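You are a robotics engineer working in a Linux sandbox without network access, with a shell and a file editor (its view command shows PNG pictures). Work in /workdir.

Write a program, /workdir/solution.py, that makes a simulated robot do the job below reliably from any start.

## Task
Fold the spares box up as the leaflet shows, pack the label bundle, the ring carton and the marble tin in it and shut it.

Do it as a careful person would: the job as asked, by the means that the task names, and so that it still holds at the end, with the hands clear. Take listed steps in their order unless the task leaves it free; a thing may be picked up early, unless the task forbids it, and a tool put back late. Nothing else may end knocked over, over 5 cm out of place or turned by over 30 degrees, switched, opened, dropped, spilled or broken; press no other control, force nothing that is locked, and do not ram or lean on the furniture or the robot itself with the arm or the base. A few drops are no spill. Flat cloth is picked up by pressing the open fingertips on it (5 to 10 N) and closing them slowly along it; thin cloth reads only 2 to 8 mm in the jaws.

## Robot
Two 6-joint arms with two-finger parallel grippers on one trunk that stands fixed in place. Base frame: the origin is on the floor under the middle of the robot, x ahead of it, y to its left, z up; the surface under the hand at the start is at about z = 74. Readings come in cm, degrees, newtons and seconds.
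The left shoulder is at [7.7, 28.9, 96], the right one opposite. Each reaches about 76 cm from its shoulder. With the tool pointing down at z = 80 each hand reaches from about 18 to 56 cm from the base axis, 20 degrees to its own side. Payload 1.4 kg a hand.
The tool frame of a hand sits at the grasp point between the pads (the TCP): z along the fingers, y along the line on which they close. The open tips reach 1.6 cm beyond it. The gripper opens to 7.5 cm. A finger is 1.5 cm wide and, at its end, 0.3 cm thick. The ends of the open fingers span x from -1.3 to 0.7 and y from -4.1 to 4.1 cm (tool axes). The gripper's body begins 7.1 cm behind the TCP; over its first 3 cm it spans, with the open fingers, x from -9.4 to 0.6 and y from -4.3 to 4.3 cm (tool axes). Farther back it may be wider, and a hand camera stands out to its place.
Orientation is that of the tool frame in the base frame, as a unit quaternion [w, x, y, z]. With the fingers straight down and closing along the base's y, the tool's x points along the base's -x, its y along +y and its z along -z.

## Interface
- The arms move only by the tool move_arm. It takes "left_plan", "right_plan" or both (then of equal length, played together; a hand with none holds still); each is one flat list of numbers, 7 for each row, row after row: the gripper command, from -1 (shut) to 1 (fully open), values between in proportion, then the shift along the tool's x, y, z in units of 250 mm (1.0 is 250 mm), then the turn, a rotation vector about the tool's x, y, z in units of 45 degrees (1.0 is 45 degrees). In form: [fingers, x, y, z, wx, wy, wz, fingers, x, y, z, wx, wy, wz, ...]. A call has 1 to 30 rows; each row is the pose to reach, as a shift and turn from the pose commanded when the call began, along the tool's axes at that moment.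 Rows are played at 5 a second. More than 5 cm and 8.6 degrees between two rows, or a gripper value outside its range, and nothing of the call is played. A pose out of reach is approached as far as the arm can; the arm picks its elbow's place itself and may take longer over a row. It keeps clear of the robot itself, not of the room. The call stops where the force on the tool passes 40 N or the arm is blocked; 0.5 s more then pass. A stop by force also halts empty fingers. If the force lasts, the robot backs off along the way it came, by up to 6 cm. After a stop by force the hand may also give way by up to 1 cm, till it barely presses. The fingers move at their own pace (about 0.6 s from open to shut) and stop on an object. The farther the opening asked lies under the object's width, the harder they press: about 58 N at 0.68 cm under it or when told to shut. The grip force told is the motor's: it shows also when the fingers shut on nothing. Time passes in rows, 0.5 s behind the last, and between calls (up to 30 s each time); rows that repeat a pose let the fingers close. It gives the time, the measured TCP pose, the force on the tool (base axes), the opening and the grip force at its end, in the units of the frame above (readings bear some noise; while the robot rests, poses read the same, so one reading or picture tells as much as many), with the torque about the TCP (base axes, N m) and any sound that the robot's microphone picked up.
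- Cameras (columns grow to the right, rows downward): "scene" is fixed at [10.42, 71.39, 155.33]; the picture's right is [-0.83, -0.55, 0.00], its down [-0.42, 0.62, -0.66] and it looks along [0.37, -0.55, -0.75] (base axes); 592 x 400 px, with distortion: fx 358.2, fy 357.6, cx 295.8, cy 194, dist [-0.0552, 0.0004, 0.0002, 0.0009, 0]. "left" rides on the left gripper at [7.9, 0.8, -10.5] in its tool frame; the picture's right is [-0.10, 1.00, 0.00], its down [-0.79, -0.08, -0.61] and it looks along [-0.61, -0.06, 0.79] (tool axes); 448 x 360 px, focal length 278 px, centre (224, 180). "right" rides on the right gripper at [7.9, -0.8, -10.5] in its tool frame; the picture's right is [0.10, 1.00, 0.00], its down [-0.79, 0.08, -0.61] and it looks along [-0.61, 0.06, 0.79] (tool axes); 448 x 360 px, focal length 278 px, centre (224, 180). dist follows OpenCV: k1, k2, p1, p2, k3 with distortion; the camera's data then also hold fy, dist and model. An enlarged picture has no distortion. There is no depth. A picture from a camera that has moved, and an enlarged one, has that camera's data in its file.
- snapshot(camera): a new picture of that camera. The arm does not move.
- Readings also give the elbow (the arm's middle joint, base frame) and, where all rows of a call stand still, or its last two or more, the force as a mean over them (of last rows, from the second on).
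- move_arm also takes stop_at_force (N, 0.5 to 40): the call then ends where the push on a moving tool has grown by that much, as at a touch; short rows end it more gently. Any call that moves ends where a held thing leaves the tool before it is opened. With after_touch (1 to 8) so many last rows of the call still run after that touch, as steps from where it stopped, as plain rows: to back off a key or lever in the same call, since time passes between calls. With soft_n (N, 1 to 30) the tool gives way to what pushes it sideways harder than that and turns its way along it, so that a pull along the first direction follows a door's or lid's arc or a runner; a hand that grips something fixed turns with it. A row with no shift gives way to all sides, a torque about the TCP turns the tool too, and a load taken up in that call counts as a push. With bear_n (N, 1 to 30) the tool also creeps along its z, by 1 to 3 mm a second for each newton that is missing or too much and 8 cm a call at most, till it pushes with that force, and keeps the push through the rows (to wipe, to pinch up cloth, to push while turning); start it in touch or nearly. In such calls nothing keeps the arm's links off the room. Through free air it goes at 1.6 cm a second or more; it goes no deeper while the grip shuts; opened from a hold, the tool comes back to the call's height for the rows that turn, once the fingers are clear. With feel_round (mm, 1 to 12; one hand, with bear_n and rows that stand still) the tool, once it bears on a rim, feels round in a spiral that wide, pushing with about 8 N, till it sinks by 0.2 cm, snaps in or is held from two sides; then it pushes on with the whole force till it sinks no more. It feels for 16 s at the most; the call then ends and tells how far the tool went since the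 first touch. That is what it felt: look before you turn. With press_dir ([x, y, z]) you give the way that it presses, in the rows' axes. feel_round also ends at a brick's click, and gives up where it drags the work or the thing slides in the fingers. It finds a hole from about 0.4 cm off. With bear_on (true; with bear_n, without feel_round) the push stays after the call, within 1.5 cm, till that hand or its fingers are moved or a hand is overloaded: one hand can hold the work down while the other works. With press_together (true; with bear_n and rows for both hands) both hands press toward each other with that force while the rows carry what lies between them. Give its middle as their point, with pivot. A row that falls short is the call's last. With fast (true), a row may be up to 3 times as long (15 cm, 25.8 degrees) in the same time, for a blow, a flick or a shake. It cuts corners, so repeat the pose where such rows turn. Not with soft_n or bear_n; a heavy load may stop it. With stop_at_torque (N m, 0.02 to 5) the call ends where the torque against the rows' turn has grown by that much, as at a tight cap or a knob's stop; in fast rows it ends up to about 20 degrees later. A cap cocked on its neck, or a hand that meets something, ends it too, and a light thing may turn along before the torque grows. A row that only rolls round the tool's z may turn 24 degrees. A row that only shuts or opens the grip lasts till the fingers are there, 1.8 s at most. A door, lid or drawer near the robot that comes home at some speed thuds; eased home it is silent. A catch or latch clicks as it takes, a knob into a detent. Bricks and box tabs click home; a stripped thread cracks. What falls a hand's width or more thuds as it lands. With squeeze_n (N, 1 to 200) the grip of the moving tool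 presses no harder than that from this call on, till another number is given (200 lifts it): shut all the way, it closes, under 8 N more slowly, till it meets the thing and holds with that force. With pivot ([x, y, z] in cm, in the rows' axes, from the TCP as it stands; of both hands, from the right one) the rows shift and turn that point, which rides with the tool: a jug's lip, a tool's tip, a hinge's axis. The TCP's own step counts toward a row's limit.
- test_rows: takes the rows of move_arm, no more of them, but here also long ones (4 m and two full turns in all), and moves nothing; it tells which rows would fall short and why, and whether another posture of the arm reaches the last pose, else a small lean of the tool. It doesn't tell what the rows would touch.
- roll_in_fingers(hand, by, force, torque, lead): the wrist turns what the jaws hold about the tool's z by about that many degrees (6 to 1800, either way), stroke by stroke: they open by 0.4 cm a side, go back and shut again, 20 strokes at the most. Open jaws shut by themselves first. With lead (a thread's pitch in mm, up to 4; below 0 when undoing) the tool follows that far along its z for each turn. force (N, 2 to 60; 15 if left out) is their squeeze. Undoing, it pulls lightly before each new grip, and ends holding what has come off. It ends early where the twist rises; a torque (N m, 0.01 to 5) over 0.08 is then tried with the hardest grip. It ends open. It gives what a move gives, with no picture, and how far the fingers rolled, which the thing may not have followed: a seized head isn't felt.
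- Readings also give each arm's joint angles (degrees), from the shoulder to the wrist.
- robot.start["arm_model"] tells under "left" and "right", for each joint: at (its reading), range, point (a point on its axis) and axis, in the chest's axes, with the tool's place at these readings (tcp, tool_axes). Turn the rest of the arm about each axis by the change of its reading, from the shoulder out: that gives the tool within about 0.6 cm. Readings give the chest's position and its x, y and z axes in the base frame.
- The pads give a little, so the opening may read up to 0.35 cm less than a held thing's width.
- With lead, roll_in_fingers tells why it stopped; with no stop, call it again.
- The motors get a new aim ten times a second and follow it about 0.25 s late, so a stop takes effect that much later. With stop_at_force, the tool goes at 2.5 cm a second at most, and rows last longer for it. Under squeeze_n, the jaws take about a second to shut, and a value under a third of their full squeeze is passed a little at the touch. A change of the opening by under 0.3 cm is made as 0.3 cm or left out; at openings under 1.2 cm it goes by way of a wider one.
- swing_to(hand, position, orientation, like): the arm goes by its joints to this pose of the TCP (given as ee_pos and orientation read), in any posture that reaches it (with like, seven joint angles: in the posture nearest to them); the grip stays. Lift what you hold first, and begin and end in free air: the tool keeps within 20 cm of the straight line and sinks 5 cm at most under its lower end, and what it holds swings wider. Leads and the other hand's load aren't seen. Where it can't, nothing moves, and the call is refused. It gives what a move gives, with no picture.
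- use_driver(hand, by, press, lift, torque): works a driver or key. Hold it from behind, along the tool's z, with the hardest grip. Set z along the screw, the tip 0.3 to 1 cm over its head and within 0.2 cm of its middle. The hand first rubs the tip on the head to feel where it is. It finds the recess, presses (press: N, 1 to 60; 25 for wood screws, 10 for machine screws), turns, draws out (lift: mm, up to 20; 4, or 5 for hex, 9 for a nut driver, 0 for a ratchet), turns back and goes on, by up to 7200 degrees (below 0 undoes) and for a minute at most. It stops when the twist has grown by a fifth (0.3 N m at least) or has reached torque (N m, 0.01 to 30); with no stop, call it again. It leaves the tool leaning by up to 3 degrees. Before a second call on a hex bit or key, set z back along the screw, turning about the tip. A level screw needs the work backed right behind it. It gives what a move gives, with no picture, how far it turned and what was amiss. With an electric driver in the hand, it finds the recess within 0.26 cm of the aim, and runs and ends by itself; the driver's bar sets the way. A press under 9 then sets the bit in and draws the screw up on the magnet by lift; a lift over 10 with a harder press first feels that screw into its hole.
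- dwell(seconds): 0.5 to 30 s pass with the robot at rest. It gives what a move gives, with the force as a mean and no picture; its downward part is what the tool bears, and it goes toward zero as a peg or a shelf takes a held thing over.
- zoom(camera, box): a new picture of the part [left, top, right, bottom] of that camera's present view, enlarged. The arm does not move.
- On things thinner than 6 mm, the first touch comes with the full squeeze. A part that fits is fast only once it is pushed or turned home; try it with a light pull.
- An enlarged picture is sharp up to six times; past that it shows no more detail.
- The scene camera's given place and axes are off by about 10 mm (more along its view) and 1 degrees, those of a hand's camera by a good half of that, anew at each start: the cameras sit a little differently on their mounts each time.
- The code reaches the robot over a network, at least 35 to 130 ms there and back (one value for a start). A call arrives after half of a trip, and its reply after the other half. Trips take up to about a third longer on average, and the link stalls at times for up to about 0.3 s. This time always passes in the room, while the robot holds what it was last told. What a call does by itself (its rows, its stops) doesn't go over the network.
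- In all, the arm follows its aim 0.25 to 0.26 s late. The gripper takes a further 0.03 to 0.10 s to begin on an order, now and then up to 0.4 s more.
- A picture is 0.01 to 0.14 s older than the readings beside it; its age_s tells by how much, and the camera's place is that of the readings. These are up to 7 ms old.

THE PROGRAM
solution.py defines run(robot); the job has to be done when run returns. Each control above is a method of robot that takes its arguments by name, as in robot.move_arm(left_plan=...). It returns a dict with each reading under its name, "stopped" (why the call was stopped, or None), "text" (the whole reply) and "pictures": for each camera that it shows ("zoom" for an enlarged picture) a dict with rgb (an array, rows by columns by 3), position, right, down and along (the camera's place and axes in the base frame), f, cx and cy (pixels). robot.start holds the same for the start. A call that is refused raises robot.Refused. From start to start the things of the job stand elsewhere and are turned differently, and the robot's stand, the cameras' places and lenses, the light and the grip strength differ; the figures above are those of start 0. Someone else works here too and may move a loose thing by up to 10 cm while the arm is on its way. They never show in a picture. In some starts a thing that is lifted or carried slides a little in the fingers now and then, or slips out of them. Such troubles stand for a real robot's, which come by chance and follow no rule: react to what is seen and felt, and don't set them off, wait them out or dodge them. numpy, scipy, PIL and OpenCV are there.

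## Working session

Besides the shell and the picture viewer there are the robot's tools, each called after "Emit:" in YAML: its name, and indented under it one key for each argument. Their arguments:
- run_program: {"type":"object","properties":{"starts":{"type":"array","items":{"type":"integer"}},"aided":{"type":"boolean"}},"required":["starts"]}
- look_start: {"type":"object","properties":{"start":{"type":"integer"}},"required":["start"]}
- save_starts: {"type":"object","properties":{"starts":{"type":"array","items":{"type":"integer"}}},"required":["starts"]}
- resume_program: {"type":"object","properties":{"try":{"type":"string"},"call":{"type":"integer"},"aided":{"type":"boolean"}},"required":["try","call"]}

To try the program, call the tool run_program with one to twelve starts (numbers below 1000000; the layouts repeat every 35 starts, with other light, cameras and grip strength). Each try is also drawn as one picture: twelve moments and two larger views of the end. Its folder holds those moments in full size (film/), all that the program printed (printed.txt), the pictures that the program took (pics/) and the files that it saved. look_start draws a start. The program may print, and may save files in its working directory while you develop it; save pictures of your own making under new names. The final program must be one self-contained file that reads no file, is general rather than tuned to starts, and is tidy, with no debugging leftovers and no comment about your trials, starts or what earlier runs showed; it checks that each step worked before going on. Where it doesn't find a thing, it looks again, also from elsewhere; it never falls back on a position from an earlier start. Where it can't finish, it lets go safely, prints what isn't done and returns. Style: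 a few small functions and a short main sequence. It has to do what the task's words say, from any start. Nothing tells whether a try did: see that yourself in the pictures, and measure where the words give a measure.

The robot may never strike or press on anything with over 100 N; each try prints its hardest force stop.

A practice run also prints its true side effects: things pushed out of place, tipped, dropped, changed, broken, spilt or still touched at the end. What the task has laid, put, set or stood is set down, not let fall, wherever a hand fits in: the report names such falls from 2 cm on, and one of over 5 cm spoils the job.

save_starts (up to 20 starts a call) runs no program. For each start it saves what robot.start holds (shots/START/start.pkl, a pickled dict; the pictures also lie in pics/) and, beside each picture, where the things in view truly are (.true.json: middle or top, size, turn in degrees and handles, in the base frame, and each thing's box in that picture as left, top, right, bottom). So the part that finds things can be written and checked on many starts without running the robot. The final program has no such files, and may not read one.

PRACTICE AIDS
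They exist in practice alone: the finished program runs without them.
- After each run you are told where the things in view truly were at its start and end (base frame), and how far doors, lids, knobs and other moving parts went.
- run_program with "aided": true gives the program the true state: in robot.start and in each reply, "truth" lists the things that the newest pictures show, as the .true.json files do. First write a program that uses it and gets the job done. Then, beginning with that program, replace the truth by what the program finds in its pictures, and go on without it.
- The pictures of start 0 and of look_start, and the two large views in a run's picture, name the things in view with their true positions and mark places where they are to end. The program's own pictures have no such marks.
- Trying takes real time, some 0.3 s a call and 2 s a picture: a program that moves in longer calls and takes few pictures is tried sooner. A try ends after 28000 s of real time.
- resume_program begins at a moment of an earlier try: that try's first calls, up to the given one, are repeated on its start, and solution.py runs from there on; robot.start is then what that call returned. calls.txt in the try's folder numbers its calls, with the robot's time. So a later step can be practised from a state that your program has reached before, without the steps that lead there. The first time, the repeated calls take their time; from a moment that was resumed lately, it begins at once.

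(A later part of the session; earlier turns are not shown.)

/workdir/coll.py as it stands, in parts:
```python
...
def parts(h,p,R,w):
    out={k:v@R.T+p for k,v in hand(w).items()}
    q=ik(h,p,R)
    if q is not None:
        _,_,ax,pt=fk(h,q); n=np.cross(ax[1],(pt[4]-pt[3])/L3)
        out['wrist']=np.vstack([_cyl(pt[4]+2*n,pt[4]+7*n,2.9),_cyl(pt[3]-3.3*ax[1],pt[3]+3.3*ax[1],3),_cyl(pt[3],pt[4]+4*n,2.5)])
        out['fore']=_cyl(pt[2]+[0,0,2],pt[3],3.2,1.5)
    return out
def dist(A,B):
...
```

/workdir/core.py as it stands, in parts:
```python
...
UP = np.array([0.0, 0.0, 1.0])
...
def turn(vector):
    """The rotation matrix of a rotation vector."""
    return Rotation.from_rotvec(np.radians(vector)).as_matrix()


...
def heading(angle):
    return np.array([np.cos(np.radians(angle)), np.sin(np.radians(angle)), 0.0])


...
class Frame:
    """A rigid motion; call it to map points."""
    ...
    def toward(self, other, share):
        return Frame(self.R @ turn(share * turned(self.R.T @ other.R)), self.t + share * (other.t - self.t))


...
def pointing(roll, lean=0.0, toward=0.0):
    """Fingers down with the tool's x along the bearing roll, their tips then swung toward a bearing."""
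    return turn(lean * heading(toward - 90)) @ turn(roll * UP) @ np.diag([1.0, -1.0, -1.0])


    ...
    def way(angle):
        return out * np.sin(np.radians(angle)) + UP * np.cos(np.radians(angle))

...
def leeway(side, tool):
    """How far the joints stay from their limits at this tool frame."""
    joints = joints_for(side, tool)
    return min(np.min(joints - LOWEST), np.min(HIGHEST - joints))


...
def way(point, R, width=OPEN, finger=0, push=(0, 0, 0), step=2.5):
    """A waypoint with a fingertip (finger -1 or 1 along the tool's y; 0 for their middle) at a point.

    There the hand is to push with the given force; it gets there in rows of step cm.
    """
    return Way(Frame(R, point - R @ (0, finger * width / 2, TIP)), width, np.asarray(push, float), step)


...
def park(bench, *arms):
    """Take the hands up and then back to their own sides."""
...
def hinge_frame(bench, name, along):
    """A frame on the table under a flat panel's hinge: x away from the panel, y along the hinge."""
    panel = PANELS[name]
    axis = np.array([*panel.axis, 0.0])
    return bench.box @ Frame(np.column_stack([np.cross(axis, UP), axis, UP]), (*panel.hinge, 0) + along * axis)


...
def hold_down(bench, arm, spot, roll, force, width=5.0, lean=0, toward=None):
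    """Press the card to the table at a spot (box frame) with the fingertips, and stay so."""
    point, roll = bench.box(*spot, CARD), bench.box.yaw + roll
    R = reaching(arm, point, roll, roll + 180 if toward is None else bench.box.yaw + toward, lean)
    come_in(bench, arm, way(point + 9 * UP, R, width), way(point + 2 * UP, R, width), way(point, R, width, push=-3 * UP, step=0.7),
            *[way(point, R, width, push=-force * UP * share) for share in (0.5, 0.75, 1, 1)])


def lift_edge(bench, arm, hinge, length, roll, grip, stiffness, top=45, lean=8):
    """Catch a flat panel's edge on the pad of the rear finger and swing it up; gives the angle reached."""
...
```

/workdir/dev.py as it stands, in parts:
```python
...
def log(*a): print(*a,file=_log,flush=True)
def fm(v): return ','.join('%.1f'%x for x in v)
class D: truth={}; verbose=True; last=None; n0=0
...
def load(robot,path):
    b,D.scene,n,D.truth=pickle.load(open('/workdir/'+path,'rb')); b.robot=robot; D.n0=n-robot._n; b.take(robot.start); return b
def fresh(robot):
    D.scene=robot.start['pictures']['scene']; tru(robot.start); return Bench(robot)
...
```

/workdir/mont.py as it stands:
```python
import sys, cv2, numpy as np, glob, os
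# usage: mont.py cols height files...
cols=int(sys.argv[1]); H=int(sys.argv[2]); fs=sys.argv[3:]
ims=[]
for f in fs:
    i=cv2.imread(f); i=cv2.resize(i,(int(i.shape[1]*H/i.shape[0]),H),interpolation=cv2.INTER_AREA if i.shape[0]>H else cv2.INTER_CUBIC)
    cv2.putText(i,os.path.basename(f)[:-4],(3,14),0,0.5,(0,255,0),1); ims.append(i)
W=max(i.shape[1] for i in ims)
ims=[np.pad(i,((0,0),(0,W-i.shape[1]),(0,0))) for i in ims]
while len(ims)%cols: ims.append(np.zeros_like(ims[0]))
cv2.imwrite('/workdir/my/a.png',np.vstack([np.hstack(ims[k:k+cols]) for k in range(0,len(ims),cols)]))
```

```bash
cd /workdir && cat parts/5_fold.py dev.py mock.py last.sh
```

```text
# ---------------------------------------------------------------- folding

def hinge_frame(bench, name, along):
    """A frame on the table under a flat panel's hinge: x away from the panel, y along the hinge."""
    panel = PANELS[name]
    axis = np.array([*panel.axis, 0.0])
    return bench.box @ Frame(np.column_stack([np.cross(axis, UP), axis, UP]), (*panel.hinge, 0) + along * axis)


def aside(bench, arm, goal):
    """A waypoint like goal, but on the arm's own side of the box, out of the other hand's way."""
    x, y, z = goal.tool.t
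    y = max(y, bench.box.t[1] + 14) if arm.side == "left" else min(y, bench.box.t[1] - 17)
    return Way(Frame(goal.tool.R, (np.clip(x, 30, 44), y, z)), goal.width, np.zeros(3), 3)


def come_in(bench, arm, *route, **options):
    bench.move(arm, aside(bench, arm, route[0]), *route, **options)


def let_go(bench, arm, height=10, leave=True):
    """Ease the push, take the hand straight up to a height over the table, and then aside."""
    here, goal = arm.tool, arm.goal
    above = Way(Frame(t=max(0, TABLE + height - arm.tip()[2]) * UP) @ here, goal.width, np.zeros(3), 1.5)
    easing = [Way(here, goal.width, goal.push * share, 1) for share in (0.6, 0.3, 0) if goal.push.any()]
    bench.move(arm, *easing, above, *[aside(bench, arm, above)] * leave)


def hold_down(bench, arm, spot, roll, force, width=5.0, lean=0, toward=None):
    """Press the card to the table at a spot (box frame) with the fingertips, and stay so."""
    point, roll = bench.box(*spot, CARD), bench.box.yaw + roll
    R = reaching(arm, point, roll, roll + 180 if toward is None else bench.box.yaw + toward, lean)
    come_in(bench, arm, way(point + 9 * UP, R, width), way(point + 2 * UP, R, width), way(point, R, width, push=-3 * UP, step=0.7),
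            *[way(point, R, width, push=-force * UP * share) for share in (0.5, 0.75, 1, 1)])


def lift_edge(bench, arm, hinge, length, roll, grip, stiffness, top=45, lean=8):
    """Catch a flat panel's edge on the pad of the rear finger and swing it up; gives the angle reached."""
    R, finger = hinge.R @ pointing(roll, lean), -np.sign(roll)

    def at(u, z, forward=0, up=0, step=0.5, width=OPEN):
        return way(hinge(u, 0, z), R, width, finger, hinge.R @ (forward, 0, up), step)

    def tip():
        return hinge.inv(arm.tip(finger))[::2]

    come_in(bench, arm, at(2 - length, 8, step=2.5, width=3), at(1 - length, 3.5, step=2, width=5), at(-1.3 - length, 1.3, step=1),
            *[at(-1.3 - length, 0, 0, -3)] * 2)
    floor, press = (tip()[1], -5) if tip()[1] > -0.5 else (-0.8, 0)
    bench.move(arm, at(0.2 - length, floor, 4, press), *[at(0.2 - length, floor, grip, press)] * 2)
    u, z = tip()
    if abs(u + length) > 1.2:
        return 0
    route = []
    for angle in np.radians(np.arange(0, top + 1, 5)):
        c, s, lift = np.cos(angle), np.sin(angle), stiffness * min(1, 0.3 + 2 * angle) / length
        route.append(at(u + length * (1 - c), z + length * s, grip * c * c + lift * s, lift * c - grip * c * s))
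    bench.move(arm, *route, route[-1])
    forward, up = tip() - (u + length, z)
    return np.degrees(np.arctan2(up, -forward)) if np.hypot(forward, up) > length - 1 else 0


def press_over(bench, arm, hinge, length, roll, start, end, stiffness, seconds, width=3.0, lean=8):
    """With the rear finger behind a raised panel, fold it on to the angle end, hold it, and let it spring back."""
    first, finger, radius = Frame(arm.goal.tool.R), -np.sign(roll), length - 1.3

    def at(angle, share=1.0, step=0.7):
        c, s, done = np.cos(np.radians(angle)), np.sin(np.radians(angle)), np.clip((angle - start) / (85 - start), 0, 1)
        point = (-radius * c - 0.2 * s, 0, CARD / 2 + radius * s - 0.2 * c)
        edge = (-length * c, 0, length * s + tip[2] - length * np.sin(np.radians(start)))
        R = first.toward(Frame(hinge.R @ pointing(roll, lean)), (angle - start) / (end - start)).R
        return way(hinge(done * np.array(point) + (1 - done) * np.array(edge)), R, OPEN + done * (width - OPEN), finger,
                   hinge.R @ (s, 0, c) * share * stiffness / radius, step)

    tip = hinge.inv(arm.tip(finger))
    bench.move(arm, *map(at, np.linspace(start + 5, end, 12)), at(end))
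    bench.wait(seconds)
    bench.move(arm, *[at(angle, 0.5 * (angle - 85) / (end - 85), 1) for angle in np.linspace(end, 85, 6)])
    let_go(bench, arm)


def fold_flat(bench, arm, hinge, length, roll, end, stiffness, seconds):
    angle = lift_edge(bench, arm, hinge, length, roll, 6, stiffness)
    if angle < 25:
        let_go(bench, arm)
    else:
        press_over(bench, arm, hinge, length, roll, angle, end, stiffness, seconds)


def fold_side(bench, s):
    if s < 0:
        hold_down(bench, bench.left, (7.5, -2), 240, 16)
        fold_flat(bench, bench.right, hinge_frame(bench, ("side", s), -6), 5.3, -90, 152, 15, 4)
        let_go(bench, bench.left)
    else:
        hold_down(bench, bench.right, (-2, -5), 300, 16)
        fold_flat(bench, bench.left, hinge_frame(bench, ("side", s), -5.5), 5.3, 90, 152, 15, 4)
        let_go(bench, bench.right)


SHUT_FINGERS = np.array([(x, y * half, -h) for h, back, half in ((0, -0.7, 0.25), (2.2, -2.9, 0.65))
                         for x in (0.6, back) for y in (-1, 1)])


def fold_ear(bench, s, e, end):
    """Sweep a standing ear round its hinge with the shut fingers, well past square, as it springs back."""
    arm = bench.right if e < 0 else bench.left
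    roll = 265 if e > 0 else 250 if s < 0 else 125
    R = reaching(arm, bench.box(s * 9, e * 7, 6), bench.box.yaw + roll)

    def at(angle, z=3.1, gap=0.0, step=0.8):
        c, n = np.cos(np.radians(angle)), np.sin(np.radians(angle))
        along, ahead = bench.box.R @ (-s * n, e * c, 0), bench.box.R @ (-s * c, -e * n, 0)
        offsets = SHUT_FINGERS @ R.T
        touch = offsets[np.argmax(offsets @ ahead)] * (1, 1, 0)
        point = bench.box(s * 10.15, e * 7.57, z) + 3.8 * along - (touch @ ahead + CARD / 2 + gap) * ahead
        return way(point, R, 0, 0, ahead * (gap == 0), step)

    come_in(bench, arm, at(0, 8, 1.2, 2.5), at(0, gap=1.2, step=1.5), *map(at, np.linspace(0, end, 14)), at(end))
    bench.wait(1)
    bench.move(arm, *[at(angle, gap=0.1, step=1.2) for angle in np.linspace(end, 85, 5)], at(85, 8, 0.4, 1.5))


def fold_ears(bench):
    hold_down(bench, bench.left, (0, 18), 180, 8)
    for s in (-1, 1):
        fold_ear(bench, s, -1, 148)
    let_go(bench, bench.right)
    let_go(bench, bench.left)
    hold_down(bench, bench.right, (0, -15), 230, 8, 0)
    for s in (-1, 1):
        fold_ear(bench, s, 1, 158)
    let_go(bench, bench.left)
    let_go(bench, bench.right)


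def roll_front(bench):
    """Raise the front wall and roll the inner wall over the ears between the two fingers, till the tabs click."""
    arm, hinge = bench.right, hinge_frame(bench, "front", 3)

    def at(u, z, lean, width, forward=0, up=0, step=0.7):
        R = hinge.R @ turn((0, -lean, 0)) @ pointing(90, 10, -90)
        return way(hinge(u, 0, z), R, width, 1, hinge.R @ (forward, 0, up), step)

    def raised(angle):
        c, s = np.cos(np.radians(angle)), np.sin(np.radians(angle))
        return at(3 * s - 6.2 * c, 6.1 * s + 3 * c + 0.1, np.interp(angle, (0, 45), (12, 25)),
                  np.interp(angle, (60, 90), (6, 3.8)), 4 * c, -4 * s)

    come_in(bench, arm, at(-9.5, 8, 12, 6, step=2.5), at(-9.5, 3.1, 12, 6, step=1.5), at(-6.8, 3.1, 12, 6))
    bench.move(arm, *map(raised, range(0, 46, 9)))
    bench.move(arm, *map(raised, range(54, 91, 9)))
    bench.move(arm, at(3.2, 4.8, 14, 3.6, 0, -5), at(3.0, 3.3, 4, 3.3, 0, -5))
    bench.move(arm, at(2.4, 2.0, 0, 2.6, 0, -3), at(1.7, 1.6, 0, 1.9, 0, -1))
    bench.move(arm, *[at(0.45, 1.6, 0, 0)] * 8, squeeze_n=20)
    bench.move(arm, *[at(1.6, 1.6, 0, 2.5)] * 3)


def fold_front(bench):
    hold_down(bench, bench.left, (2, 3.5), 180, 12, 0, 30, 270)
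    hinge = Frame(t=bench.box.R @ (0, 0.3, 0)) @ hinge_frame(bench, "inner", 0)
    fold_flat(bench, bench.right, hinge, 5.5, 90, 155, 18, 2)


import sys,pickle,numpy as np,cv2,traceback,time
import core; from core import *
np.set_printoptions(precision=2,suppress=True,linewidth=200)
_log=open('log.txt','w')
def log(*a): print(*a,file=_log,flush=True)
def fm(v): return ','.join('%.1f'%x for x in v)
class D: truth={}; verbose=True; last=None; n0=0
def short(n): return ''.join(w[0] for w in n.split())+('d' if n=='lid' else '')
def tru(r):
    T={t['name'].replace('spares box ',''):t for t in r.get('truth',[])}
    if T: D.now=T; D.truth.update(T)
def angs():
    x=D.now.get('spares box'); s=f"[{fm(x['centre'][:2])} {x['yaw']:g}{' T%g'%x['tilt'] if x['tilt'] else ''}] " if x else ''
    ch=[]
    for n,t in D.now.items():
        if 'now' in t and abs(t['now']-D.shown.get(n,0))>0.9: ch.append(short(n)+'=%.0f'%t['now']); D.shown[n]=t['now']
    if s==D.shown.get(0): s=''
    elif s: D.shown[0]=s
    return s+' '.join(ch)
D.shown={}; D.now={}
_take=Bench.take; _mb=Bench.move_both; _pic=Bench.picture; _wait=Bench.wait
def ideal(a):
    j=joints_for(a.side,a.goal.tool); return j-bent(j,a.flaws)
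def take(b,r):
    tru(r); D.last=r; _take(b,r)
    if MOCK:
        for a in (b.left,b.right): a.joints=ideal(a)
    return r
def mb(b,routes,**k):
    try: _mb(b,routes,**k)
    except Stuck as e: log('STUCK',str(e)[:200],[l[-160:] for l in D.last['text'].split('\n') if 'short' in l]); raise
    if D.verbose and b.box is not None:
        log(D.n0+b.robot._n,sys._getframe(2 if sys._getframe(1).f_code.co_name=='move' else 1).f_code.co_name[:9],*[f"{a.side[0]} {fm(b.box.inv(a.tip()))} e{fm(b.box.R.T@(a.tip()-a.goal.tool(0,0,TIP)))} F{','.join('%.0f'%v for v in b.box.R.T@a.force)} w{a.width:.1f}" for a in routes],angs())
def pic(b,c):
    r=b.robot.snapshot(camera=c); tru(r); p=r['pictures'][c]
    D.pics.append(dict(cam=c,pic=p,camera=getattr(b,c).camera if c!='scene' else None,box=b.box,angles=dict(b.angles),truth=dict(D.now),n=D.n0+b.robot._n,hands={a.side:(a.tool,a.width) for a in (b.left,b.right)})); return p
def wait(b,s):
    r=_wait(b,s)
    if D.verbose: log('wait',angs())
    return r
D.pics=[]
Bench.take=take; Bench.move_both=mb; Bench.picture=pic; Bench.wait=wait
def see(b,tag='',c=(0,0,3),r=20):
    p=D.scene; Y=stated_camera(p).inv(b.box(*c)); u,v=pixels(p,Y); w=p['f']*r/Y[2]
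    x=b.robot.zoom(camera='scene',box=[int(max(0,u-w)),int(max(0,v-w*.67)),int(min(592,u+w)),int(min(400,v+w*.67))]); tru(x)
    log('see',tag,angs())
def state(tag=''): log(tag,{short(n):round(t['now']) for n,t in D.truth.items() if abs(t.get('now',0))>.9})
def save(b,tag):
    r=b.robot; b.robot=None; n=D.n0+r._n; pickle.dump((b,D.scene,n,D.truth),open(f'ck_{tag}.pkl','wb')); b.robot=r; log('CK',tag,n)
def load(robot,path):
    b,D.scene,n,D.truth=pickle.load(open('/workdir/'+path,'rb')); b.robot=robot; D.n0=n-robot._n; b.take(robot.start); return b
def fresh(robot):
    D.scene=robot.start['pictures']['scene']; tru(robot.start); return Bench(robot)
def truebox(b):
    t=D.truth['spares box']; return on_table(*t['centre'][:2],t['yaw'])
def guard(f):
    def run(robot):
        try: f(robot)
        except Exception: log(traceback.format_exc()[-900:])
        pickle.dump(D.pics,open('pics.pkl','wb'))
    return run
def mockup(b):
    import os
    b.box=on_table(float(os.environ.get('XC',36.5)),float(os.environ.get('YC',15)),0); park(b,b.left,b.right)
    if not os.environ.get('FF'): core.STIFFNESS[:]=1e9
MOCK=sys.argv[0].endswith('mock.py')
"""kinematic stand-in for the robot: checks reach, row sizes, hand-hand, hand-chest and hand-table clearance"""
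import sys,pickle,json,os,glob,importlib.util,numpy as np
from scipy.spatial.transform import Rotation as Rot
sys.path.insert(0,'/workdir')
from kin import *; import coll
class Refused(Exception): pass
class Mock:
    Refused=Refused
    def __init__(s,n,start=None):
        s.start=start or pickle.load(open(f'/workdir/shots/{n}/start.pkl','rb')); s.pics=pickle.load(open(f'/workdir/shots/{n}/start.pkl','rb'))['pictures']
        T={}
        for f in glob.glob(f'/workdir/shots/{n}/pics/*.true.json'):
            t=json.load(open(f)); T.update({x['name']:x for x in (t if isinstance(t,list) else t['things'])})
        s.start['truth']=list(T.values()); s._n=0; s.P={}; s.w={}
        for h in BASE:
            q=s.start[h+'_orientation']; s.P[h]=(np.array(s.start[h+'_ee_pos']),Rot.from_quat([*q[1:],q[0]]).as_matrix()); s.w[h]=s.start[h+'_gripper_width']
    def reply(s):
        r={k:v for k,v in s.start.items()}; r['text']=''; r['stopped']=None
        for h in BASE:
            q=Rot.from_matrix(s.P[h][1]).as_quat(); r[h+'_ee_pos']=list(s.P[h][0]); r[h+'_orientation']=[q[3],*q[:3]]; r[h+'_gripper_width']=s.w[h]
        return r
    def move_arm(s,left_plan=None,right_plan=None,**kw):
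        s._n+=1; pl={h:np.reshape(v,(-1,7)) for h,v in (('left',left_plan),('right',right_plan)) if v is not None}
        P0=dict(s.P); bad={}
        def note(k,v,*a):
            if k not in bad or v<bad[k][0]: bad[k]=(round(float(v),1),*a)
        n=len(next(iter(pl.values())))
        for i in range(n):
            for h,v in pl.items():
                p0,R0=P0[h]; p=p0+R0@v[i,1:4]*25; R=R0@Rot.from_rotvec(v[i,4:]*np.pi/4).as_matrix()
                if np.linalg.norm(p-s.P[h][0])>5.001 or np.degrees(Rot.from_matrix(s.P[h][1].T@R).magnitude())>8.6: note('STEP '+h,-1,i)
                s.P[h]=(p,R); s.w[h]=(v[i,0]+1)*3.75
                m=margin(h,p,R)
                if m<2: note('limit '+h,m,i,np.round(p,0),None if ik(h,p,R) is None else ik(h,p,R).round())
            if i%2 and i<n-1: continue
            A={h:coll.parts(h,*s.P[h],s.w[h]) for h in BASE}
            d=coll.dist(A['left'],A['right'])
            if d[0]<2: note('hands',d[0],i,*d[1:])
            for h in pl:
                for k,X in A[h].items():
                    if k[0]!='f' or k=='fore':
                        if X[:,2].min()<75.5 and not os.environ.get("FF"): note('table '+h,X[:,2].min()-74,i,k)
                    Y=X[(abs(X[:,1])<42)&(X[:,2]>83)&(X[:,2]<93)]
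                    if len(Y) and Y[:,0].min()<15.5 and k!='fore': note('chest '+h,Y[:,0].min(),i,k,Y[Y[:,0].argmin()].round())
        for k,v in bad.items(): print('call',s._n,k,*v)
        return s.reply()
    def snapshot(s,camera): s._n+=1; r=s.reply(); r['pictures']={camera:s.pics[camera]}; return r
    def zoom(s,camera,box): return s.snapshot(camera)
    def dwell(s,seconds): s._n+=1; return s.reply()
if __name__=='__main__':
    os.makedirs('/workdir/tmp',exist_ok=True); os.chdir('/workdir/tmp')
    for n in sys.argv[1:]:
        sp=importlib.util.spec_from_file_location('solution','/workdir/solution.py'); m=importlib.util.module_from_spec(sp); sp.loader.exec_module(m)
        r=Mock(int(n)); m.run(r); print('start',n,'calls',r._n)
d=$(ls -d /workdir/runs/* | tail -1); cat $d/log.txt
if [ -n "$1" ]; then python3 /workdir/mont.py $1 $2 $(ls $d/pics/*.png | grep -v '/000_' | tail -n ${3:-12}); fi
```

Emit:
run_program:
  starts: [17]
  aided: true

```text
start 17: the program ran to its end; ended at 82 s after 49 calls; force stops 0; side effects: sp box is still touched; picture: runs/035_start17/film.png
truly, at the start (base frame, cm): spares box middle [37.7, 15.2, 74.1], turned -9.0 degrees; label bundle middle [38.2, -11.5, 74.9], turned -142.0 degrees; spares box inside top [37.8, 15.3, 74.3], turned -9.0 degrees; ring carton middle [27.7, -28.0, 75.0], turned -120.0 degrees; marble tin middle [27.5, -10.7, 75.0], turned -42.0 degrees; spares box back wall middle [39.4, 25.6, 74.1], turned to 0.0 degrees (shut 90.0, open 0.0); spares box left side middle [25.1, 17.2, 74.1], turned to 0.0 degrees (shut 90.0, open 0.0); spares box front wall middle [36.1, 4.7, 74.1], turned to -0.0 degrees (shut 90.0, open 0.0); spares box left back ear middle [26.7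, 27.5, 74.1], turned to 0.0 degrees (shut 90.0, open 0.0); spares box wall top middle [35.6, 1.8, 74.1], turned to -0.0 degrees (shut 90.0, open 0.0); spares box right side middle [50.4, 13.2, 74.1], turned to 0.0 degrees (shut 90.0, open 0.0); spares box left front ear middle [23.4, 6.8, 74.1], turned to -0.0 degrees (shut 90.0, open 0.0); spares box inner wall middle [35.1, -1.1, 74.1], turned to 0.0 degrees (shut 90.0, open 0.0); spares box right back ear middle [52.0, 23.6, 74.1], turned to 0.0 degrees (shut 90.0, open 0.0); spares box right front ear middle [48.7, 2.8, 74.1], turned to -0.0 degrees (shut 90.0, open 0.0); spares box lid middle [40.9, 35.6, 74.1], turned to 0.0 degrees (shut 90.0, open 0.0)
truly, at the end (base frame, cm): spares box middle [36.8, 14.8, 74.1], turned -3.0 degrees; label bundle middle [38.2, -11.5, 74.9], turned -142.0 degrees; spares box inside top [36.8, 15.0, 74.3], turned -3.0 degrees; ring carton middle [27.7, -28.0, 75.0], turned -120.0 degrees; marble tin middle [27.5, -10.7, 75.0], turned -42.0 degrees; spares box right side middle [49.6, 14.2, 74.2], turned to 0.0 degrees (shut 90.0, open 0.0); spares box left front ear middle [23.5, 4.9, 74.2], turned to 0.0 degrees (shut 90.0, open 0.0); spares box right front ear middle [49.1, 3.7, 74.2], turned to 0.0 degrees (shut 90.0, open 0.0); spares box front wall middle [36.3, 4.2, 74.2], turned to 0.0 degrees (shut 90.0, open 0.0); spares box left side middle [24.0, 15.4, 74.2], turned to 0.0 degrees (shut 90.0, open 0.0); spares box right back ear middle [50.1, 24.7, 74.2], turned to 0.0 degrees (shut 90.0, open 0.0); spares box wall top middle [36.2, 1.2, 74.2], turned to -0.0 degrees (shut 90.0, open 0.0); spares box back wall middle [37.3, 25.3, 74.2], turned to 0.0 degrees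 (shut 90.0, open 0.0); spares box inner wall middle [36.0, -1.7, 74.2], turned to 0.0 degrees (shut 90.0, open 0.0); spares box left back ear middle [24.5, 25.9, 74.2], turned to 0.0 degrees (shut 90.0, open 0.0); spares box right lid wing middle [49.6, 35.2, 74.2], turned to 0.0 degrees (shut 90.0, open 0.0)
truly, parts that move: spares box back wall turns from 90 (shut) to 0 (open) degrees: 0 at the start, 0 to 0 on the way, 0 at the end; spares box left side turns from 90 (shut) to 0 (open) degrees: 0 at the start, 0 to 0 on the way, 0 at the end; spares box front wall turns from 90 (shut) to 0 (open) degrees: -0 at the start, -0 to -0 on the way, 0 at the end; spares box left back ear turns from 90 (shut) to 0 (open) degrees: 0 at the start, 0 to 0 on the way, 0 at the end; spares box wall top turns from 90 (shut) to 0 (open) degrees: -0 at the start, -0 to -0 on the way, -0 at the end; spares box right side turns from 90 (shut) to 0 (open) degrees: 0 at the start, 0 to 0 on the way, 0 at the end; spares box left front ear turns from 90 (shut) to 0 (open) degrees: -0 at the start, -0 to -0 on the way, 0 at the end; spares box inner wall turns from 90 (shut) to 0 (open) degrees: 0 at the start, 0 to 0 on the way, 0 at the end
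```

```bash
cd /workdir && ./last.sh
```

```text
found 38.2,15.5,74.0 -9.953833115158579 [37.7,15.2 -9]  [ 0.4  -0.54 -0.39 -0.65 -1.85 -0.27  0.02  0.06 -0.06  0.07 -0.03 -0.02 -0.04  0.18  0.03 -0.02]
4 park l -11.3,21.9,17.0 e-0.2,0.0,0.0 F3,1,0 w7.5 
5 view_blan r -3.2,-15.0,14.4 e-0.2,-0.0,-0.6 F-4,-5,-1 w7.5 
7 slide l -0.5,17.6,0.0 e-0.5,-0.4,0.0 F-2,-1,8 w0.0 r -0.1,-16.8,-0.3 e-0.1,-0.5,-0.3 F-1,-1,6 w0.0 
8 slide l -4.5,16.8,0.2 e0.1,-0.1,0.1 F6,0,8 w0.0 r 1.2,-17.3,-0.4 e-0.0,-0.4,-0.1 F-6,-1,8 w0.0 [36.8,14.8 -3] 
9 slide l -4.3,17.0,4.3 e0.2,0.1,0.1 F0,-1,-2 w0.0 r 1.3,-17.0,3.8 e0.0,0.3,0.1 F0,0,-1 w0.0 
10 park r -5.6,-48.8,16.9 e-0.1,0.2,-0.1 F-0,0,-2 w7.5 
11 view_blan l -2.7,9.0,16.8 e0.3,-0.0,-0.2 F0,1,-2 w7.5 
laid 37.1,14.5,74.0 -2.4158193503322054 
36.4,14.3,74.0 -3.0536755220918104 [ 0.   -0.97  2.59 -2.9  -2.   -0.25  0.34 -0.07 -0.41  0.07 -0.33 -0.32 -0.01  0.01  0.28 -0.62]
[-0.34  0.56  0.66 -1.22  0.55 -2.94 -0.32 -0.03  0.29 -0.05 -0.32  0.08 -0.7  -0.37  0.29 -0.88]
CK cal 47
see  
49 come_in l 6.7,-1.8,-0.1 e-0.8,0.2,-0.4 F-0,3,22 w4.9 
STUCK a pose was out of reach ['right hand out of reach, approached as far as the arm can: row 19 (row 19: the arm would meet the other arm; short by 1.1 cm and 0.0 degrees)']
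m, at(2 - length, 8, step=2.5, width=3), at(1 - length, 3.5, step=2, width=5), at(-1.3 - length, 1.3, step=1),
    ~~~~~~~^^^^^^^^^^^^^^^^^^^^^^^^^^^^^^^^^^^^^^^^^^^^^^^^^^^^^^^^^^^^^^^^^^^^^^^^^^^^^^^^^^^^^^^^^^^^^^^^^^^^^^^^^^^^^^^^^^^^^^^^
            *[at(-1.3 - length, 0, 0, -3)] * 2)
            ^^^^^^^^^^^^^^^^^^^^^^^^^^^^^^^^^^^
  File "/workdir/core.py", line 652, in come_in
    bench.move(arm, aside(bench, arm, route[0]), *route, **options)
    ~~~~~~~~~~^^^^^^^^^^^^^^^^^^^^^^^^^^^^^^^^^^^^^^^^^^^^^^^^^^^^^
  File "/workdir/core.py", line 474, in move
    self.move_both({arm: route}, **options)
    ~~~~~~~~~~~~~~^^^^^^^^^^^^^^^^^^^^^^^^^
  File "/workdir/dev.py", line 30, in mb
    try: _mb(b,routes,**k)
         ~~~^^^^^^^^^^^^^^
  File "/workdir/core.py", line 488, in move_both
    raise Stuck(reply["stopped"] or "a pose was out of reach")
core.Stuck: a pose was out of reach
```

View /workdir/runs/035_start17/film.png

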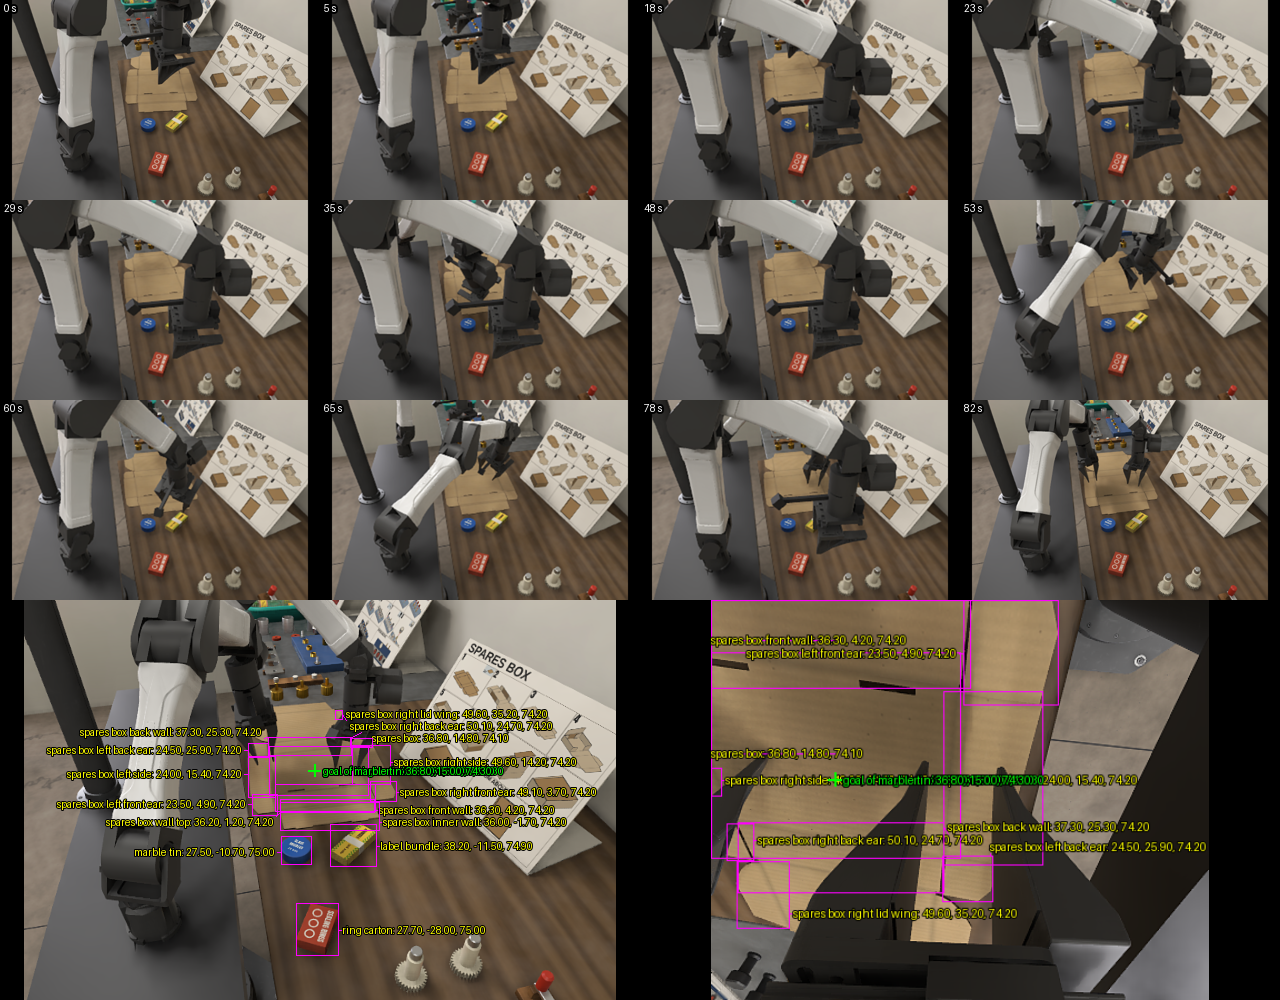

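```bash
cd /workdir && cat coll.py plan.py t7.py kin.py; tail -5 runs/035_start17/calls.txt | cut -c1-300
```

```text
import numpy as np
from kin import *
from scipy.spatial import cKDTree
def _box(x,y,z,d=0.7):
    g=[np.linspace(a,b,max(2,int((b-a)/d)+2)) for a,b in (x,y,z)]
    return np.stack(np.meshgrid(*g),-1).reshape(-1,3)
def _cyl(a,b,r,d=0.8):
    a,b=np.array(a,float),np.array(b,float); z=(b-a)/np.linalg.norm(b-a); x=np.cross(z,[0.3,0.5,0.81]); x/=np.linalg.norm(x); y=np.cross(z,x)
    t=np.linspace(0,2*np.pi,int(6.3*r/d)+3,endpoint=False); s=np.linspace(0,1,int(np.linalg.norm(b-a)/d)+2)
    return (a+s[:,None,None]*(b-a)+r*(np.cos(t)[None,:,None]*x+np.sin(t)[None,:,None]*y)).reshape(-1,3)
H=[0,1,2.5,4.5,6,7,7.6]; XB=[-.7,-1.9,-3.2,-5,-7,-9.6,-9.6]; TH=[.25,.42,.7,1.5,2.1,2.4,2.4]
def finger(w,s):
    P=[]
    for h in np.linspace(0,7.6,20):
        xs=np.linspace(np.interp(h,H,XB),0.6,int((0.6-np.interp(h,H,XB))/0.5)+2)
        for y in (0,np.interp(h,H,TH)): P+=[(x,s*(w/2+y),1.6-h) for x in xs]
    return np.array(P)
_c={}
def hand(w):
    w=round(w*4)/4
    if w not in _c: _c[w]=dict(fp=finger(w,1),fm=finger(w,-1),body=np.vstack([_box((-9.5,.6),(-4.3,4.3),(-8.7,-7.1)),_box((-9.6,.6),(-2.4-w/2,2.4+w/2),(-7.1,-6)),_cyl((-4.43,0,-8.7),(-4.43,0,-18.5),2.9),_box((-9.5,-7.3),(-1.7,1.7),(-11,-8.7))]),
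        cam=np.vstack([_box((7.2,10.2),(-2,2),(-13.4,-10.4)),_cyl((-1.5,0,-12),(8,0,-12),.5)]))
    return _c[w]
def parts(h,p,R,w):
    out={k:v@R.T+p for k,v in hand(w).items()}
    q=ik(h,p,R)
    if q is not None:
        _,_,ax,pt=fk(h,q); n=np.cross(ax[1],(pt[4]-pt[3])/L3)
        out['wrist']=np.vstack([_cyl(pt[4]+2*n,pt[4]+7*n,2.9),_cyl(pt[3]-3.3*ax[1],pt[3]+3.3*ax[1],3),_cyl(pt[3],pt[4]+4*n,2.5)])
        out['fore']=_cyl(pt[2]+[0,0,2],pt[3],3.2,1.5)
    return out
def dist(A,B):
    best=(99,)
    for k,a in A.items():
        t=cKDTree(a)
        for l,b in B.items():
            d=t.query(b,distance_upper_bound=best[0])[0].min()
            if d<best[0]: best=(d,k,l)
    return best
import os,sys,pickle,itertools; os.chdir('/workdir/tmp'); sys.path.insert(0,'/workdir')
sys.argv=['mock.py']; import core,coll,mock; from dev import *; D.verbose=False; K0=core.STIFFNESS.copy()
from scipy.spatial import cKDTree
core.STIFFNESS[:]=1e9
np.set_printoptions(precision=1,suppress=True,linewidth=200)
class Rec(mock.Mock):
    def move_arm(s,left_plan=None,right_plan=None,**k):
        for h,v in (('left',left_plan),('right',right_plan)):
            if v is None: continue
            p0,R0=s.P[h]
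            for r in np.reshape(v,(-1,7)): s.P[h]=(p0+R0@r[1:4]*25,R0@turn(r[4:]*45)); s.w[h]=(r[0]+1)*3.75; s.rows.append((h,*s.P[h],s.w[h]))
        return s.reply()
def cloud(h,p,R,w): return np.vstack(list(coll.parts(h,p,R,w).values()))
def chest(h,p,R,w):
    X=np.vstack([v for k,v in coll.parts(h,p,R,w).items() if k!='fore']); Y=X[(X[:,2]>83)&(X[:,2]<92.5)]; return Y[:,0].min() if len(Y) else 99
def sweep(op,box,ff=0,zmax=8.5):
    core.STIFFNESS[:]=K0 if ff else 1e9
    r=Rec(13); r.rows=[]; b=Bench(r); b.box=box; park(b,b.left,b.right); r.rows=[]; op(b); k=next(i for i,x in enumerate(r.rows) if (x[1]+TIP*x[2][:,2])[2]<TABLE+zmax); rows=r.rows[k:]
    X=np.vstack([cloud(*x) for x in rows[::2]]); X=np.unique((X/.5).round(),axis=0)*.5
    w=min(rows,key=lambda x:leeway(x[0],Frame(x[2],x[1]))); T=Frame(w[2],w[1])
    if leeway(w[0],T)<5: print(joints_for(w[0],T).round(),box.inv(w[1]),end='')
    return cKDTree(X),leeway(w[0],T),min(chest(*x) for x in rows),b
def card(angles,box):
    F=folded(angles); P=[]
    for n,p in PANELS.items():
        c=np.array(p.corners); g=np.stack(np.meshgrid(np.arange(c[:,0].min(),c[:,0].max(),.5),np.arange(c[:,1].min(),c[:,1].max(),.5),[CARD/2]),-1).reshape(-1,3); P.append(F[n](g[within(g,p.corners,.01)]))
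    P=np.vstack(P); return box(P[P[:,2]>.6])
def best_hold(op,side,xs,ys,rolls,cost,angles,boxes,widths=(5,),n=4,cap=3,force=16):
    S=[sweep(op,B) for B in boxes]; SF=[sweep(op,B,1)[0] for B in boxes]; print('leeway',[round(s[1]) for s in S],'chest',[round(float(s[2]),1) for s in S]); out=[]
    K=[cKDTree(np.vstack([card(a,B) for a in angles]+[np.zeros((1,3))])) for B in boxes]
    for x,y,roll,w in itertools.product(xs,ys,rolls,widths):
        d=[];L=[]
        for (t,_,_,b),B,k,tf in zip(S,boxes,K,SF):
            arm=getattr(b,side); p=B(x,y,CARD); R=reaching(arm,p,roll+B.yaw,roll+B.yaw+180); T=way(p,R,w).tool; L.append(round(np.degrees(np.arccos(min(1,-R[2,2])))))
            if leeway(side,T)<8 or L[-1]>40: break
            X=cloud(side,T.t,T.R,w)[::3]
            if k.query(X,distance_upper_bound=1)[0].min()<.9 or chest(side,T.t,T.R,w)<16: break
            arm.goal=way(p,R,w,push=-force*UP); arm.joints=joints_for(side,T); arm.command=T; arm.slack[:]=0; C=arm.rows([arm.goal],[1])[-1][0]; Y=cloud(side,C.t,C.R,w)[::3]
            d.append(min(6,*[u.query(Z,distance_upper_bound=6)[0].min() for u,Z in ((t,X),(tf,Y),(tf,X))]))
        else: out.append((round(float(min(min(d),cap)-cost(x,y,roll,w,L)),2),round(float(min(d)),1),(x,y),roll,w,L))
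    for o in sorted(out,reverse=True)[:n]: print('  ',o)
from plan import *
boxes=[on_table(36.5,y,0) for y in (11,18)]
def op(side,s,yp,roll,lean2):
    def f(b):
        arm=getattr(b,side); H=hinge_frame(b,('side',s),-s*yp); lift_edge(b,arm,H,5.3,roll,6,14); press_over(b,arm,H,5.3,roll,45,152,16,4,3,lean2)
    return f
for s,side,hold,roll,yps,rolls,ys in ((1,'left','right',90,(4,5.5),(240,270,300,320),range(-5,0,2)),(-1,'right','left',-90,(-6,-4.5),(70,90,110,130,240,260),range(-5,6,2))):
  for yp in yps:
    print(s,side,yp,end=' ')
    best_hold(op(side,s,yp,roll,10),hold,range(-4,9,2),ys,rolls,lambda x,y,r,w,L:.1*abs(y-yp)+.01*max(L),[{('side',-1):90*(s>0)}],boxes,n=4)
import numpy as np
from scipy.spatial.transform import Rotation as Rot
LIM=np.array([[-148,173],[-88,118],[2,175],[-88,88],[2,178],[-118,118]],float)
BASE={'left':np.array([6.,30.,96.]),'right':np.array([6.,-30.,96.])}
L1,L2,L3,BEND=26.4,25.22,7.39,13.76
def ik(h,p,R):
    """joint angles (deg) and the wrist points; None when out of reach"""
    W=np.asarray(p)-R@[4.43,0,16.63]-BASE[h]
    a=np.arctan2(W[1],W[0]); e=np.array([np.cos(a),np.sin(a),0]); s=np.array([-np.sin(a),np.cos(a),0])
    z=R[:,2]; side=np.degrees(np.arcsin(np.clip(z@s,-1,1)))
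    pitch=np.arctan2(z@e,z[2])%(2*np.pi)
    d=np.array([np.sin(pitch),np.cos(pitch)])
    P=np.array([W@e-2.0,W[2]])-L3*d; D=np.linalg.norm(P)
    c=(D*D-L1*L1-L2*L2)/(2*L1*L2)
    if abs(c)>1: return None
    el=np.arccos(c); q2=np.arctan2(P[0],P[1])-np.arctan2(L2*np.sin(el),L1+L2*np.cos(el))
    q3=np.degrees(el)+BEND; q2=np.degrees(q2); q4=np.degrees(pitch)-q2-q3
    n=e*np.cos(pitch)-np.array([0,0,1])*np.sin(pitch)
    roll=np.degrees(np.arctan2(np.cross(n,R[:,0])@z,n@R[:,0]))
    sg=-1 if h=='left' else 1
    return np.array([sg*np.degrees(a),q2,q3,q4,90+sg*side*-1 if False else 90-sg*side,sg*roll])
def margin(h,p,R):
    q=ik(h,p,R)
    if q is None: return -99
    m=np.minimum(q-LIM[:,0],LIM[:,1]-q); m[2]=min(m[2],q[2]-BEND-8)
    return m.min()
if __name__=='__main__':
    import pickle
    np.set_printoptions(precision=1,suppress=True)
    for h,p,pose,q in pickle.load(open('runs/005_start19/pics.pkl','rb')):
        if pose: print(h,ik(h,*pose),q)

def fk(h,q):
    """TCP position, rotation, and joint axes/points"""
    sg=-1 if h=='left' else 1
    a,q2,q3,q4,side,roll=np.radians([sg*q[0],q[1],q[2],q[3],sg*(90-q[4]),sg*q[5]])
    e=np.array([np.cos(a),np.sin(a),0]); s=np.array([-np.sin(a),np.cos(a),0]); u=np.array([0,0,1.])
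    d=lambda t: e*np.sin(t)+u*np.cos(t)
    p2=BASE[h]+2*e; p3=p2+L1*d(q2); p4=p3+L2*d(q2+q3-np.radians(BEND)); pit=q2+q3+q4; W=p4+L3*d(pit)
    n=d(pit+np.pi/2); z=d(pit)*np.cos(side)+s*np.sin(side)
    x=n*np.cos(roll)+np.cross(z,n)*np.sin(roll); R=np.column_stack([x,np.cross(z,x),z])
    ax5=np.cross(d(pit),s)*-sg
    return W+R@[4.43,0,16.63],R,np.array([sg*u,s,s,s,ax5,sg*z]),np.array([BASE[h],p2,p3,p4,W,W])
def jac(h,q,at=None):
    p,R,ax,pt=fk(h,q)
    return np.vstack([np.cross(ax,((p if at is None else at)-pt)/100).T,ax.T])
45 68.3 s snapshot
46 72.4 s move_arm
47 72.5 s zoom
48 77.9 s move_arm
49 82.3 s move_arm
```

```bash
cd /workdir && cat > t10.py <<'E'
import sys,os; sys.argv=['x']; os.chdir('/workdir/tmp'); sys.path.insert(0,'/workdir')
from dev import *; import coll,mock
b,_,_,_=pickle.load(open('/workdir/runs/035_start17/ck_cal.pkl','rb'))
class R:
    _n=0
    def move_arm(s,left_plan=None,right_plan=None,**k):
        for h,v in (('left',left_plan),('right',right_plan)):
            if v is None: continue
            P=s.P[h]
            for i,r in enumerate(np.reshape(v,(-1,7))):
                s.P[h]=P@Frame(turn(r[4:]*45),r[1:4]*25); s.w[h]=(r[0]+1)*3.75
                if h=='right' and i>13:
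                    A={q:coll.parts(q,s.P[q].t,s.P[q].R,s.w[q]) for q in s.P}; print(i+1,fm(s.P[h].t),coll.dist(A['left'],A['right']))
        raise SystemExit if right_plan else KeyError
r=R(); r.P={a.side:a.command for a in (b.left,b.right)}; r.w={'left':7.5,'right':7.5}; b.robot=r
try: hold_down(b, b.left, (7.5, -2), 240, 16)
except KeyError: pass
print(b.left.command.t)
lift_edge(b, b.right, hinge_frame(b, ("side", -1), -6), 5.3, -90, 6, 15)
E
python3 t10.py; ls runs/035_start17 runs/035_start17/film; grep -n "test_rows" -r devlib.py t*.py | head
```

```text
[41.14 14.55 70.69]
15 28.3,1.4,83.7 (np.float64(4.714661648662491), 'cam', 'fm')
16 27.3,3.4,83.6 (np.float64(5.679112474576401), 'cam', 'fm')
17 26.2,5.3,83.6 (np.float64(6.676573336093911), 'fore', 'wrist')
18 25.2,7.2,83.6 (np.float64(5.4279462219997425), 'fore', 'wrist')
19 24.1,9.1,83.5 (np.float64(4.337962062824399), 'fore', 'wrist')
20 24.1,9.0,81.4 (np.float64(5.26713900210722), 'fore', 'wrist')
21 24.1,8.9,80.0 (np.float64(5.945431007291709), 'fore', 'wrist')
22 24.1,8.9,78.5 (np.float64(6.617594671738445), 'fore', 'wrist')
23 23.7,8.9,77.8 (np.float64(7.14060865757107), 'fore', 'wrist')
24 23.4,8.9,77.2 (np.float64(7.469688195596889), 'cam', 'fm')
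25 23.0,8.9,76.5 (np.float64(7.359927645164776), 'cam', 'fm')
26 22.9,8.8,75.8 (np.float64(7.301024721834653), 'cam', 'fm')
27 22.8,8.7,75.1 (np.float64(7.2539783633836015), 'cam', 'fm')
28 22.7,8.6,74.4 (np.float64(7.27141414720187), 'cam', 'fm')
29 22.7,8.6,74.4 (np.float64(7.27141414720187), 'cam', 'fm')
runs/035_start17:
calls.txt
ck_cal.pkl
film
film.png
log.txt
pics
pics.pkl
printed.txt
solution.py

runs/035_start17/film:
00_0s.png
01_5s.png
02_18s.png
03_23s.png
04_29s.png
05_35s.png
06_48s.png
07_53s.png
08_60s.png
09_65s.png
10_78s.png
11_82s.png
```

```bash
cd /workdir && cp solution.py my/sol_sides.py && cat > solution.py <<'E'
import sys; sys.path.insert(0,'/workdir')
from dev import *; import coll
@guard
def run(robot):
    b=fresh(robot); D.verbose=False; rng=np.random.default_rng(1); out=[]
    park(b,b.left,b.right); t0=time.time()
    def rnd(side,c):
        while 1:
            p=c+np.r_[rng.uniform(-9,9,2),0]; p[2]=rng.uniform(74,86)
            T=way(p,pointing(rng.uniform(0,360),rng.uniform(0,30),rng.uniform(0,360))).tool
            X=np.vstack([v for k,v in coll.parts(side,T.t,T.R,7.5).items() if k!='fore'])
            if leeway(side,T)>6 and X[:,0].min()>17: return T
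    def plan(a,rows):
        c=a.command; n=a.plan(rows); a.command=c; return n
    while len(out)<600 and time.time()-t0<420:
        c=np.r_[rng.uniform(27,44),rng.uniform(2,18),0]
        A,B=rnd('left',c),rnd('right',c); wa,wb=rng.choice([0,4,7.5],2)
        d=heading(rng.uniform(-120,-50))+UP*rng.uniform(-.1,.3)
        def dist(s):
            return coll.dist(coll.parts('left',A.t,A.R,wa),coll.parts('right',B.t+s*d,B.R,wb))[0]
        if dist(0)>1: continue
        s=2
        while s<30 and dist(s)<9: s+=2
        Bs=[Frame(B.R,B.t+k*d) for k in np.linspace(s,max(s-14,0),27)]
        if s>=30 or min(leeway('right',x) for x in Bs)<4: continue
        L=[(b.left.command.toward(A,.5),wa)]+[(A,wa)]*29; R=[(b.right.command,wb)]*2+[(Bs[0],wb)]+[(x,wb) for x in Bs]
        try: r=robot.test_rows(left_plan=plan(b.left,L),right_plan=plan(b.right,R))
        except robot.Refused as e: log('ref',str(e)[:200]); continue
        out.append((A.t,A.R,wa,[x.t for x in Bs],B.R,wb,r['text']))
        if len(out)<4: log(r['text'][:700])
    pickle.dump(out,open('hits.pkl','wb')); log(len(out),time.time()-t0)
E
echo ok
```

```text
ok
```

Emit:
run_program:
  starts: [17]
  aided: true

```text
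start 17: the program ran to its end; ended at 107 s after 601 calls; force stops 0; side effects: none; picture: runs/036_start17/film.png
truly, at the start (base frame, cm): spares box middle [37.7, 15.2, 74.1], turned -9.0 degrees; label bundle middle [38.2, -11.5, 74.9], turned -142.0 degrees; spares box inside top [37.8, 15.3, 74.3], turned -9.0 degrees; ring carton middle [27.7, -28.0, 75.0], turned -120.0 degrees; marble tin middle [27.5, -10.7, 75.0], turned -42.0 degrees; spares box back wall middle [39.4, 25.6, 74.1], turned to 0.0 degrees (shut 90.0, open 0.0); spares box left side middle [25.1, 17.2, 74.1], turned to 0.0 degrees (shut 90.0, open 0.0); spares box front wall middle [36.1, 4.7, 74.1], turned to -0.0 degrees (shut 90.0, open 0.0); spares box left back ear middle [26.7, 27.5, 74.1], turned to 0.0 degrees (shut 90.0, open 0.0); spares box wall top middle [35.6, 1.8, 74.1], turned to -0.0 degrees (shut 90.0, open 0.0); spares box right side middle [50.4, 13.2, 74.1], turned to 0.0 degrees (shut 90.0, open 0.0); spares box left front ear middle [23.4, 6.8, 74.1], turned to -0.0 degrees (shut 90.0, open 0.0); spares box inner wall middle [35.1, -1.1, 74.1], turned to 0.0 degrees (shut 90.0, open 0.0); spares box right back ear middle [52.0, 23.6, 74.1], turned to 0.0 degrees (shut 90.0, open 0.0); spares box right front ear middle [48.7, 2.8, 74.1], turned to -0.0 degrees (shut 90.0, open 0.0); spares box lid middle [40.9, 35.6, 74.1], turned to 0.0 degrees (shut 90.0, open 0.0)
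truly, at the end (base frame, cm): spares box middle [37.7, 15.2, 74.1], turned -9.0 degrees; label bundle middle [38.2, -11.5, 74.9], turned -142.0 degrees; spares box inside top [37.8, 15.3, 74.3], turned -9.0 degrees; ring carton middle [27.7, -28.0, 75.0], turned -120.0 degrees; marble tin middle [27.5, -10.7, 75.0], turned -42.0 degrees; spindle gear middle [38.9, -38.5, 77.5], turned -90.0 degrees; spares box left lid wing middle [29.4, 37.7, 74.1], turned to 0.0 degrees (shut 90.0, open 0.0); big gear middle [29.4, -46.5, 77.0], turned -90.0 degrees; spares box lid middle [40.9, 35.6, 74.1], turned to 0.0 degrees (shut 90.0, open 0.0); filling nozzle middle [33.4, 53.0, 76.5], turned -90.0 degrees; spares box left back ear middle [26.7, 27.5, 74.1], turned to 0.0 degrees (shut 90.0, open 0.0); spares box lid flap middle [42.4, 45.0, 74.1], turned to -0.0 degrees (shut 90.0, open 0.0); spindle gear middle [47.4, -38.5, 77.5], turned -90.0 degrees; idler gear middle [40.4, -47.5, 75.4], turned -90.0 degrees; filling nozzle middle [40.9, 53.0, 76.5], turned -90.0 degrees; spares box back wall middle [39.4, 25.6, 74.1], turned to 0.0 degrees (shut 90.0, open 0.0)
truly, parts that move: spares box back wall turns from 90 (shut) to 0 (open) degrees: 0 at the start, 0 to 0 on the way, 0 at the end; spares box left side turns from 90 (shut) to 0 (open) degrees: 0 at the start, 0 to 0 on the way, 0 at the end; spares box front wall turns from 90 (shut) to 0 (open) degrees: -0 at the start, -0 to -0 on the way, -0 at the end; spares box left back ear turns from 90 (shut) to 0 (open) degrees: 0 at the start, 0 to 0 on the way, 0 at the end; spares box wall top turns from 90 (shut) to 0 (open) degrees: -0 at the start, -0 to -0 on the way, -0 at the end; spares box right side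 turns from 90 (shut) to 0 (open) degrees: 0 at the start, 0 to 0 on the way, 0 at the end; spares box left front ear turns from 90 (shut) to 0 (open) degrees: -0 at the start, -0 to -0 on the way, -0 at the end; spares box inner wall turns from 90 (shut) to 0 (open) degrees: 0 at the start, 0 to 0 on the way, 0 at the end
```

```bash
cd /workdir && ./last.sh | cut -c1-700
```

```text
right hand would fall short: row 20, 21, 22, 23, 24, 25, 26, 27, 28, 29, 30 (row 20: the arm would meet the other arm; short by 0.5 cm and 0.0 degrees; another posture of the arm reaches the last pose)
every row is in reach
every row is in reach
600 181.36228322982788
```

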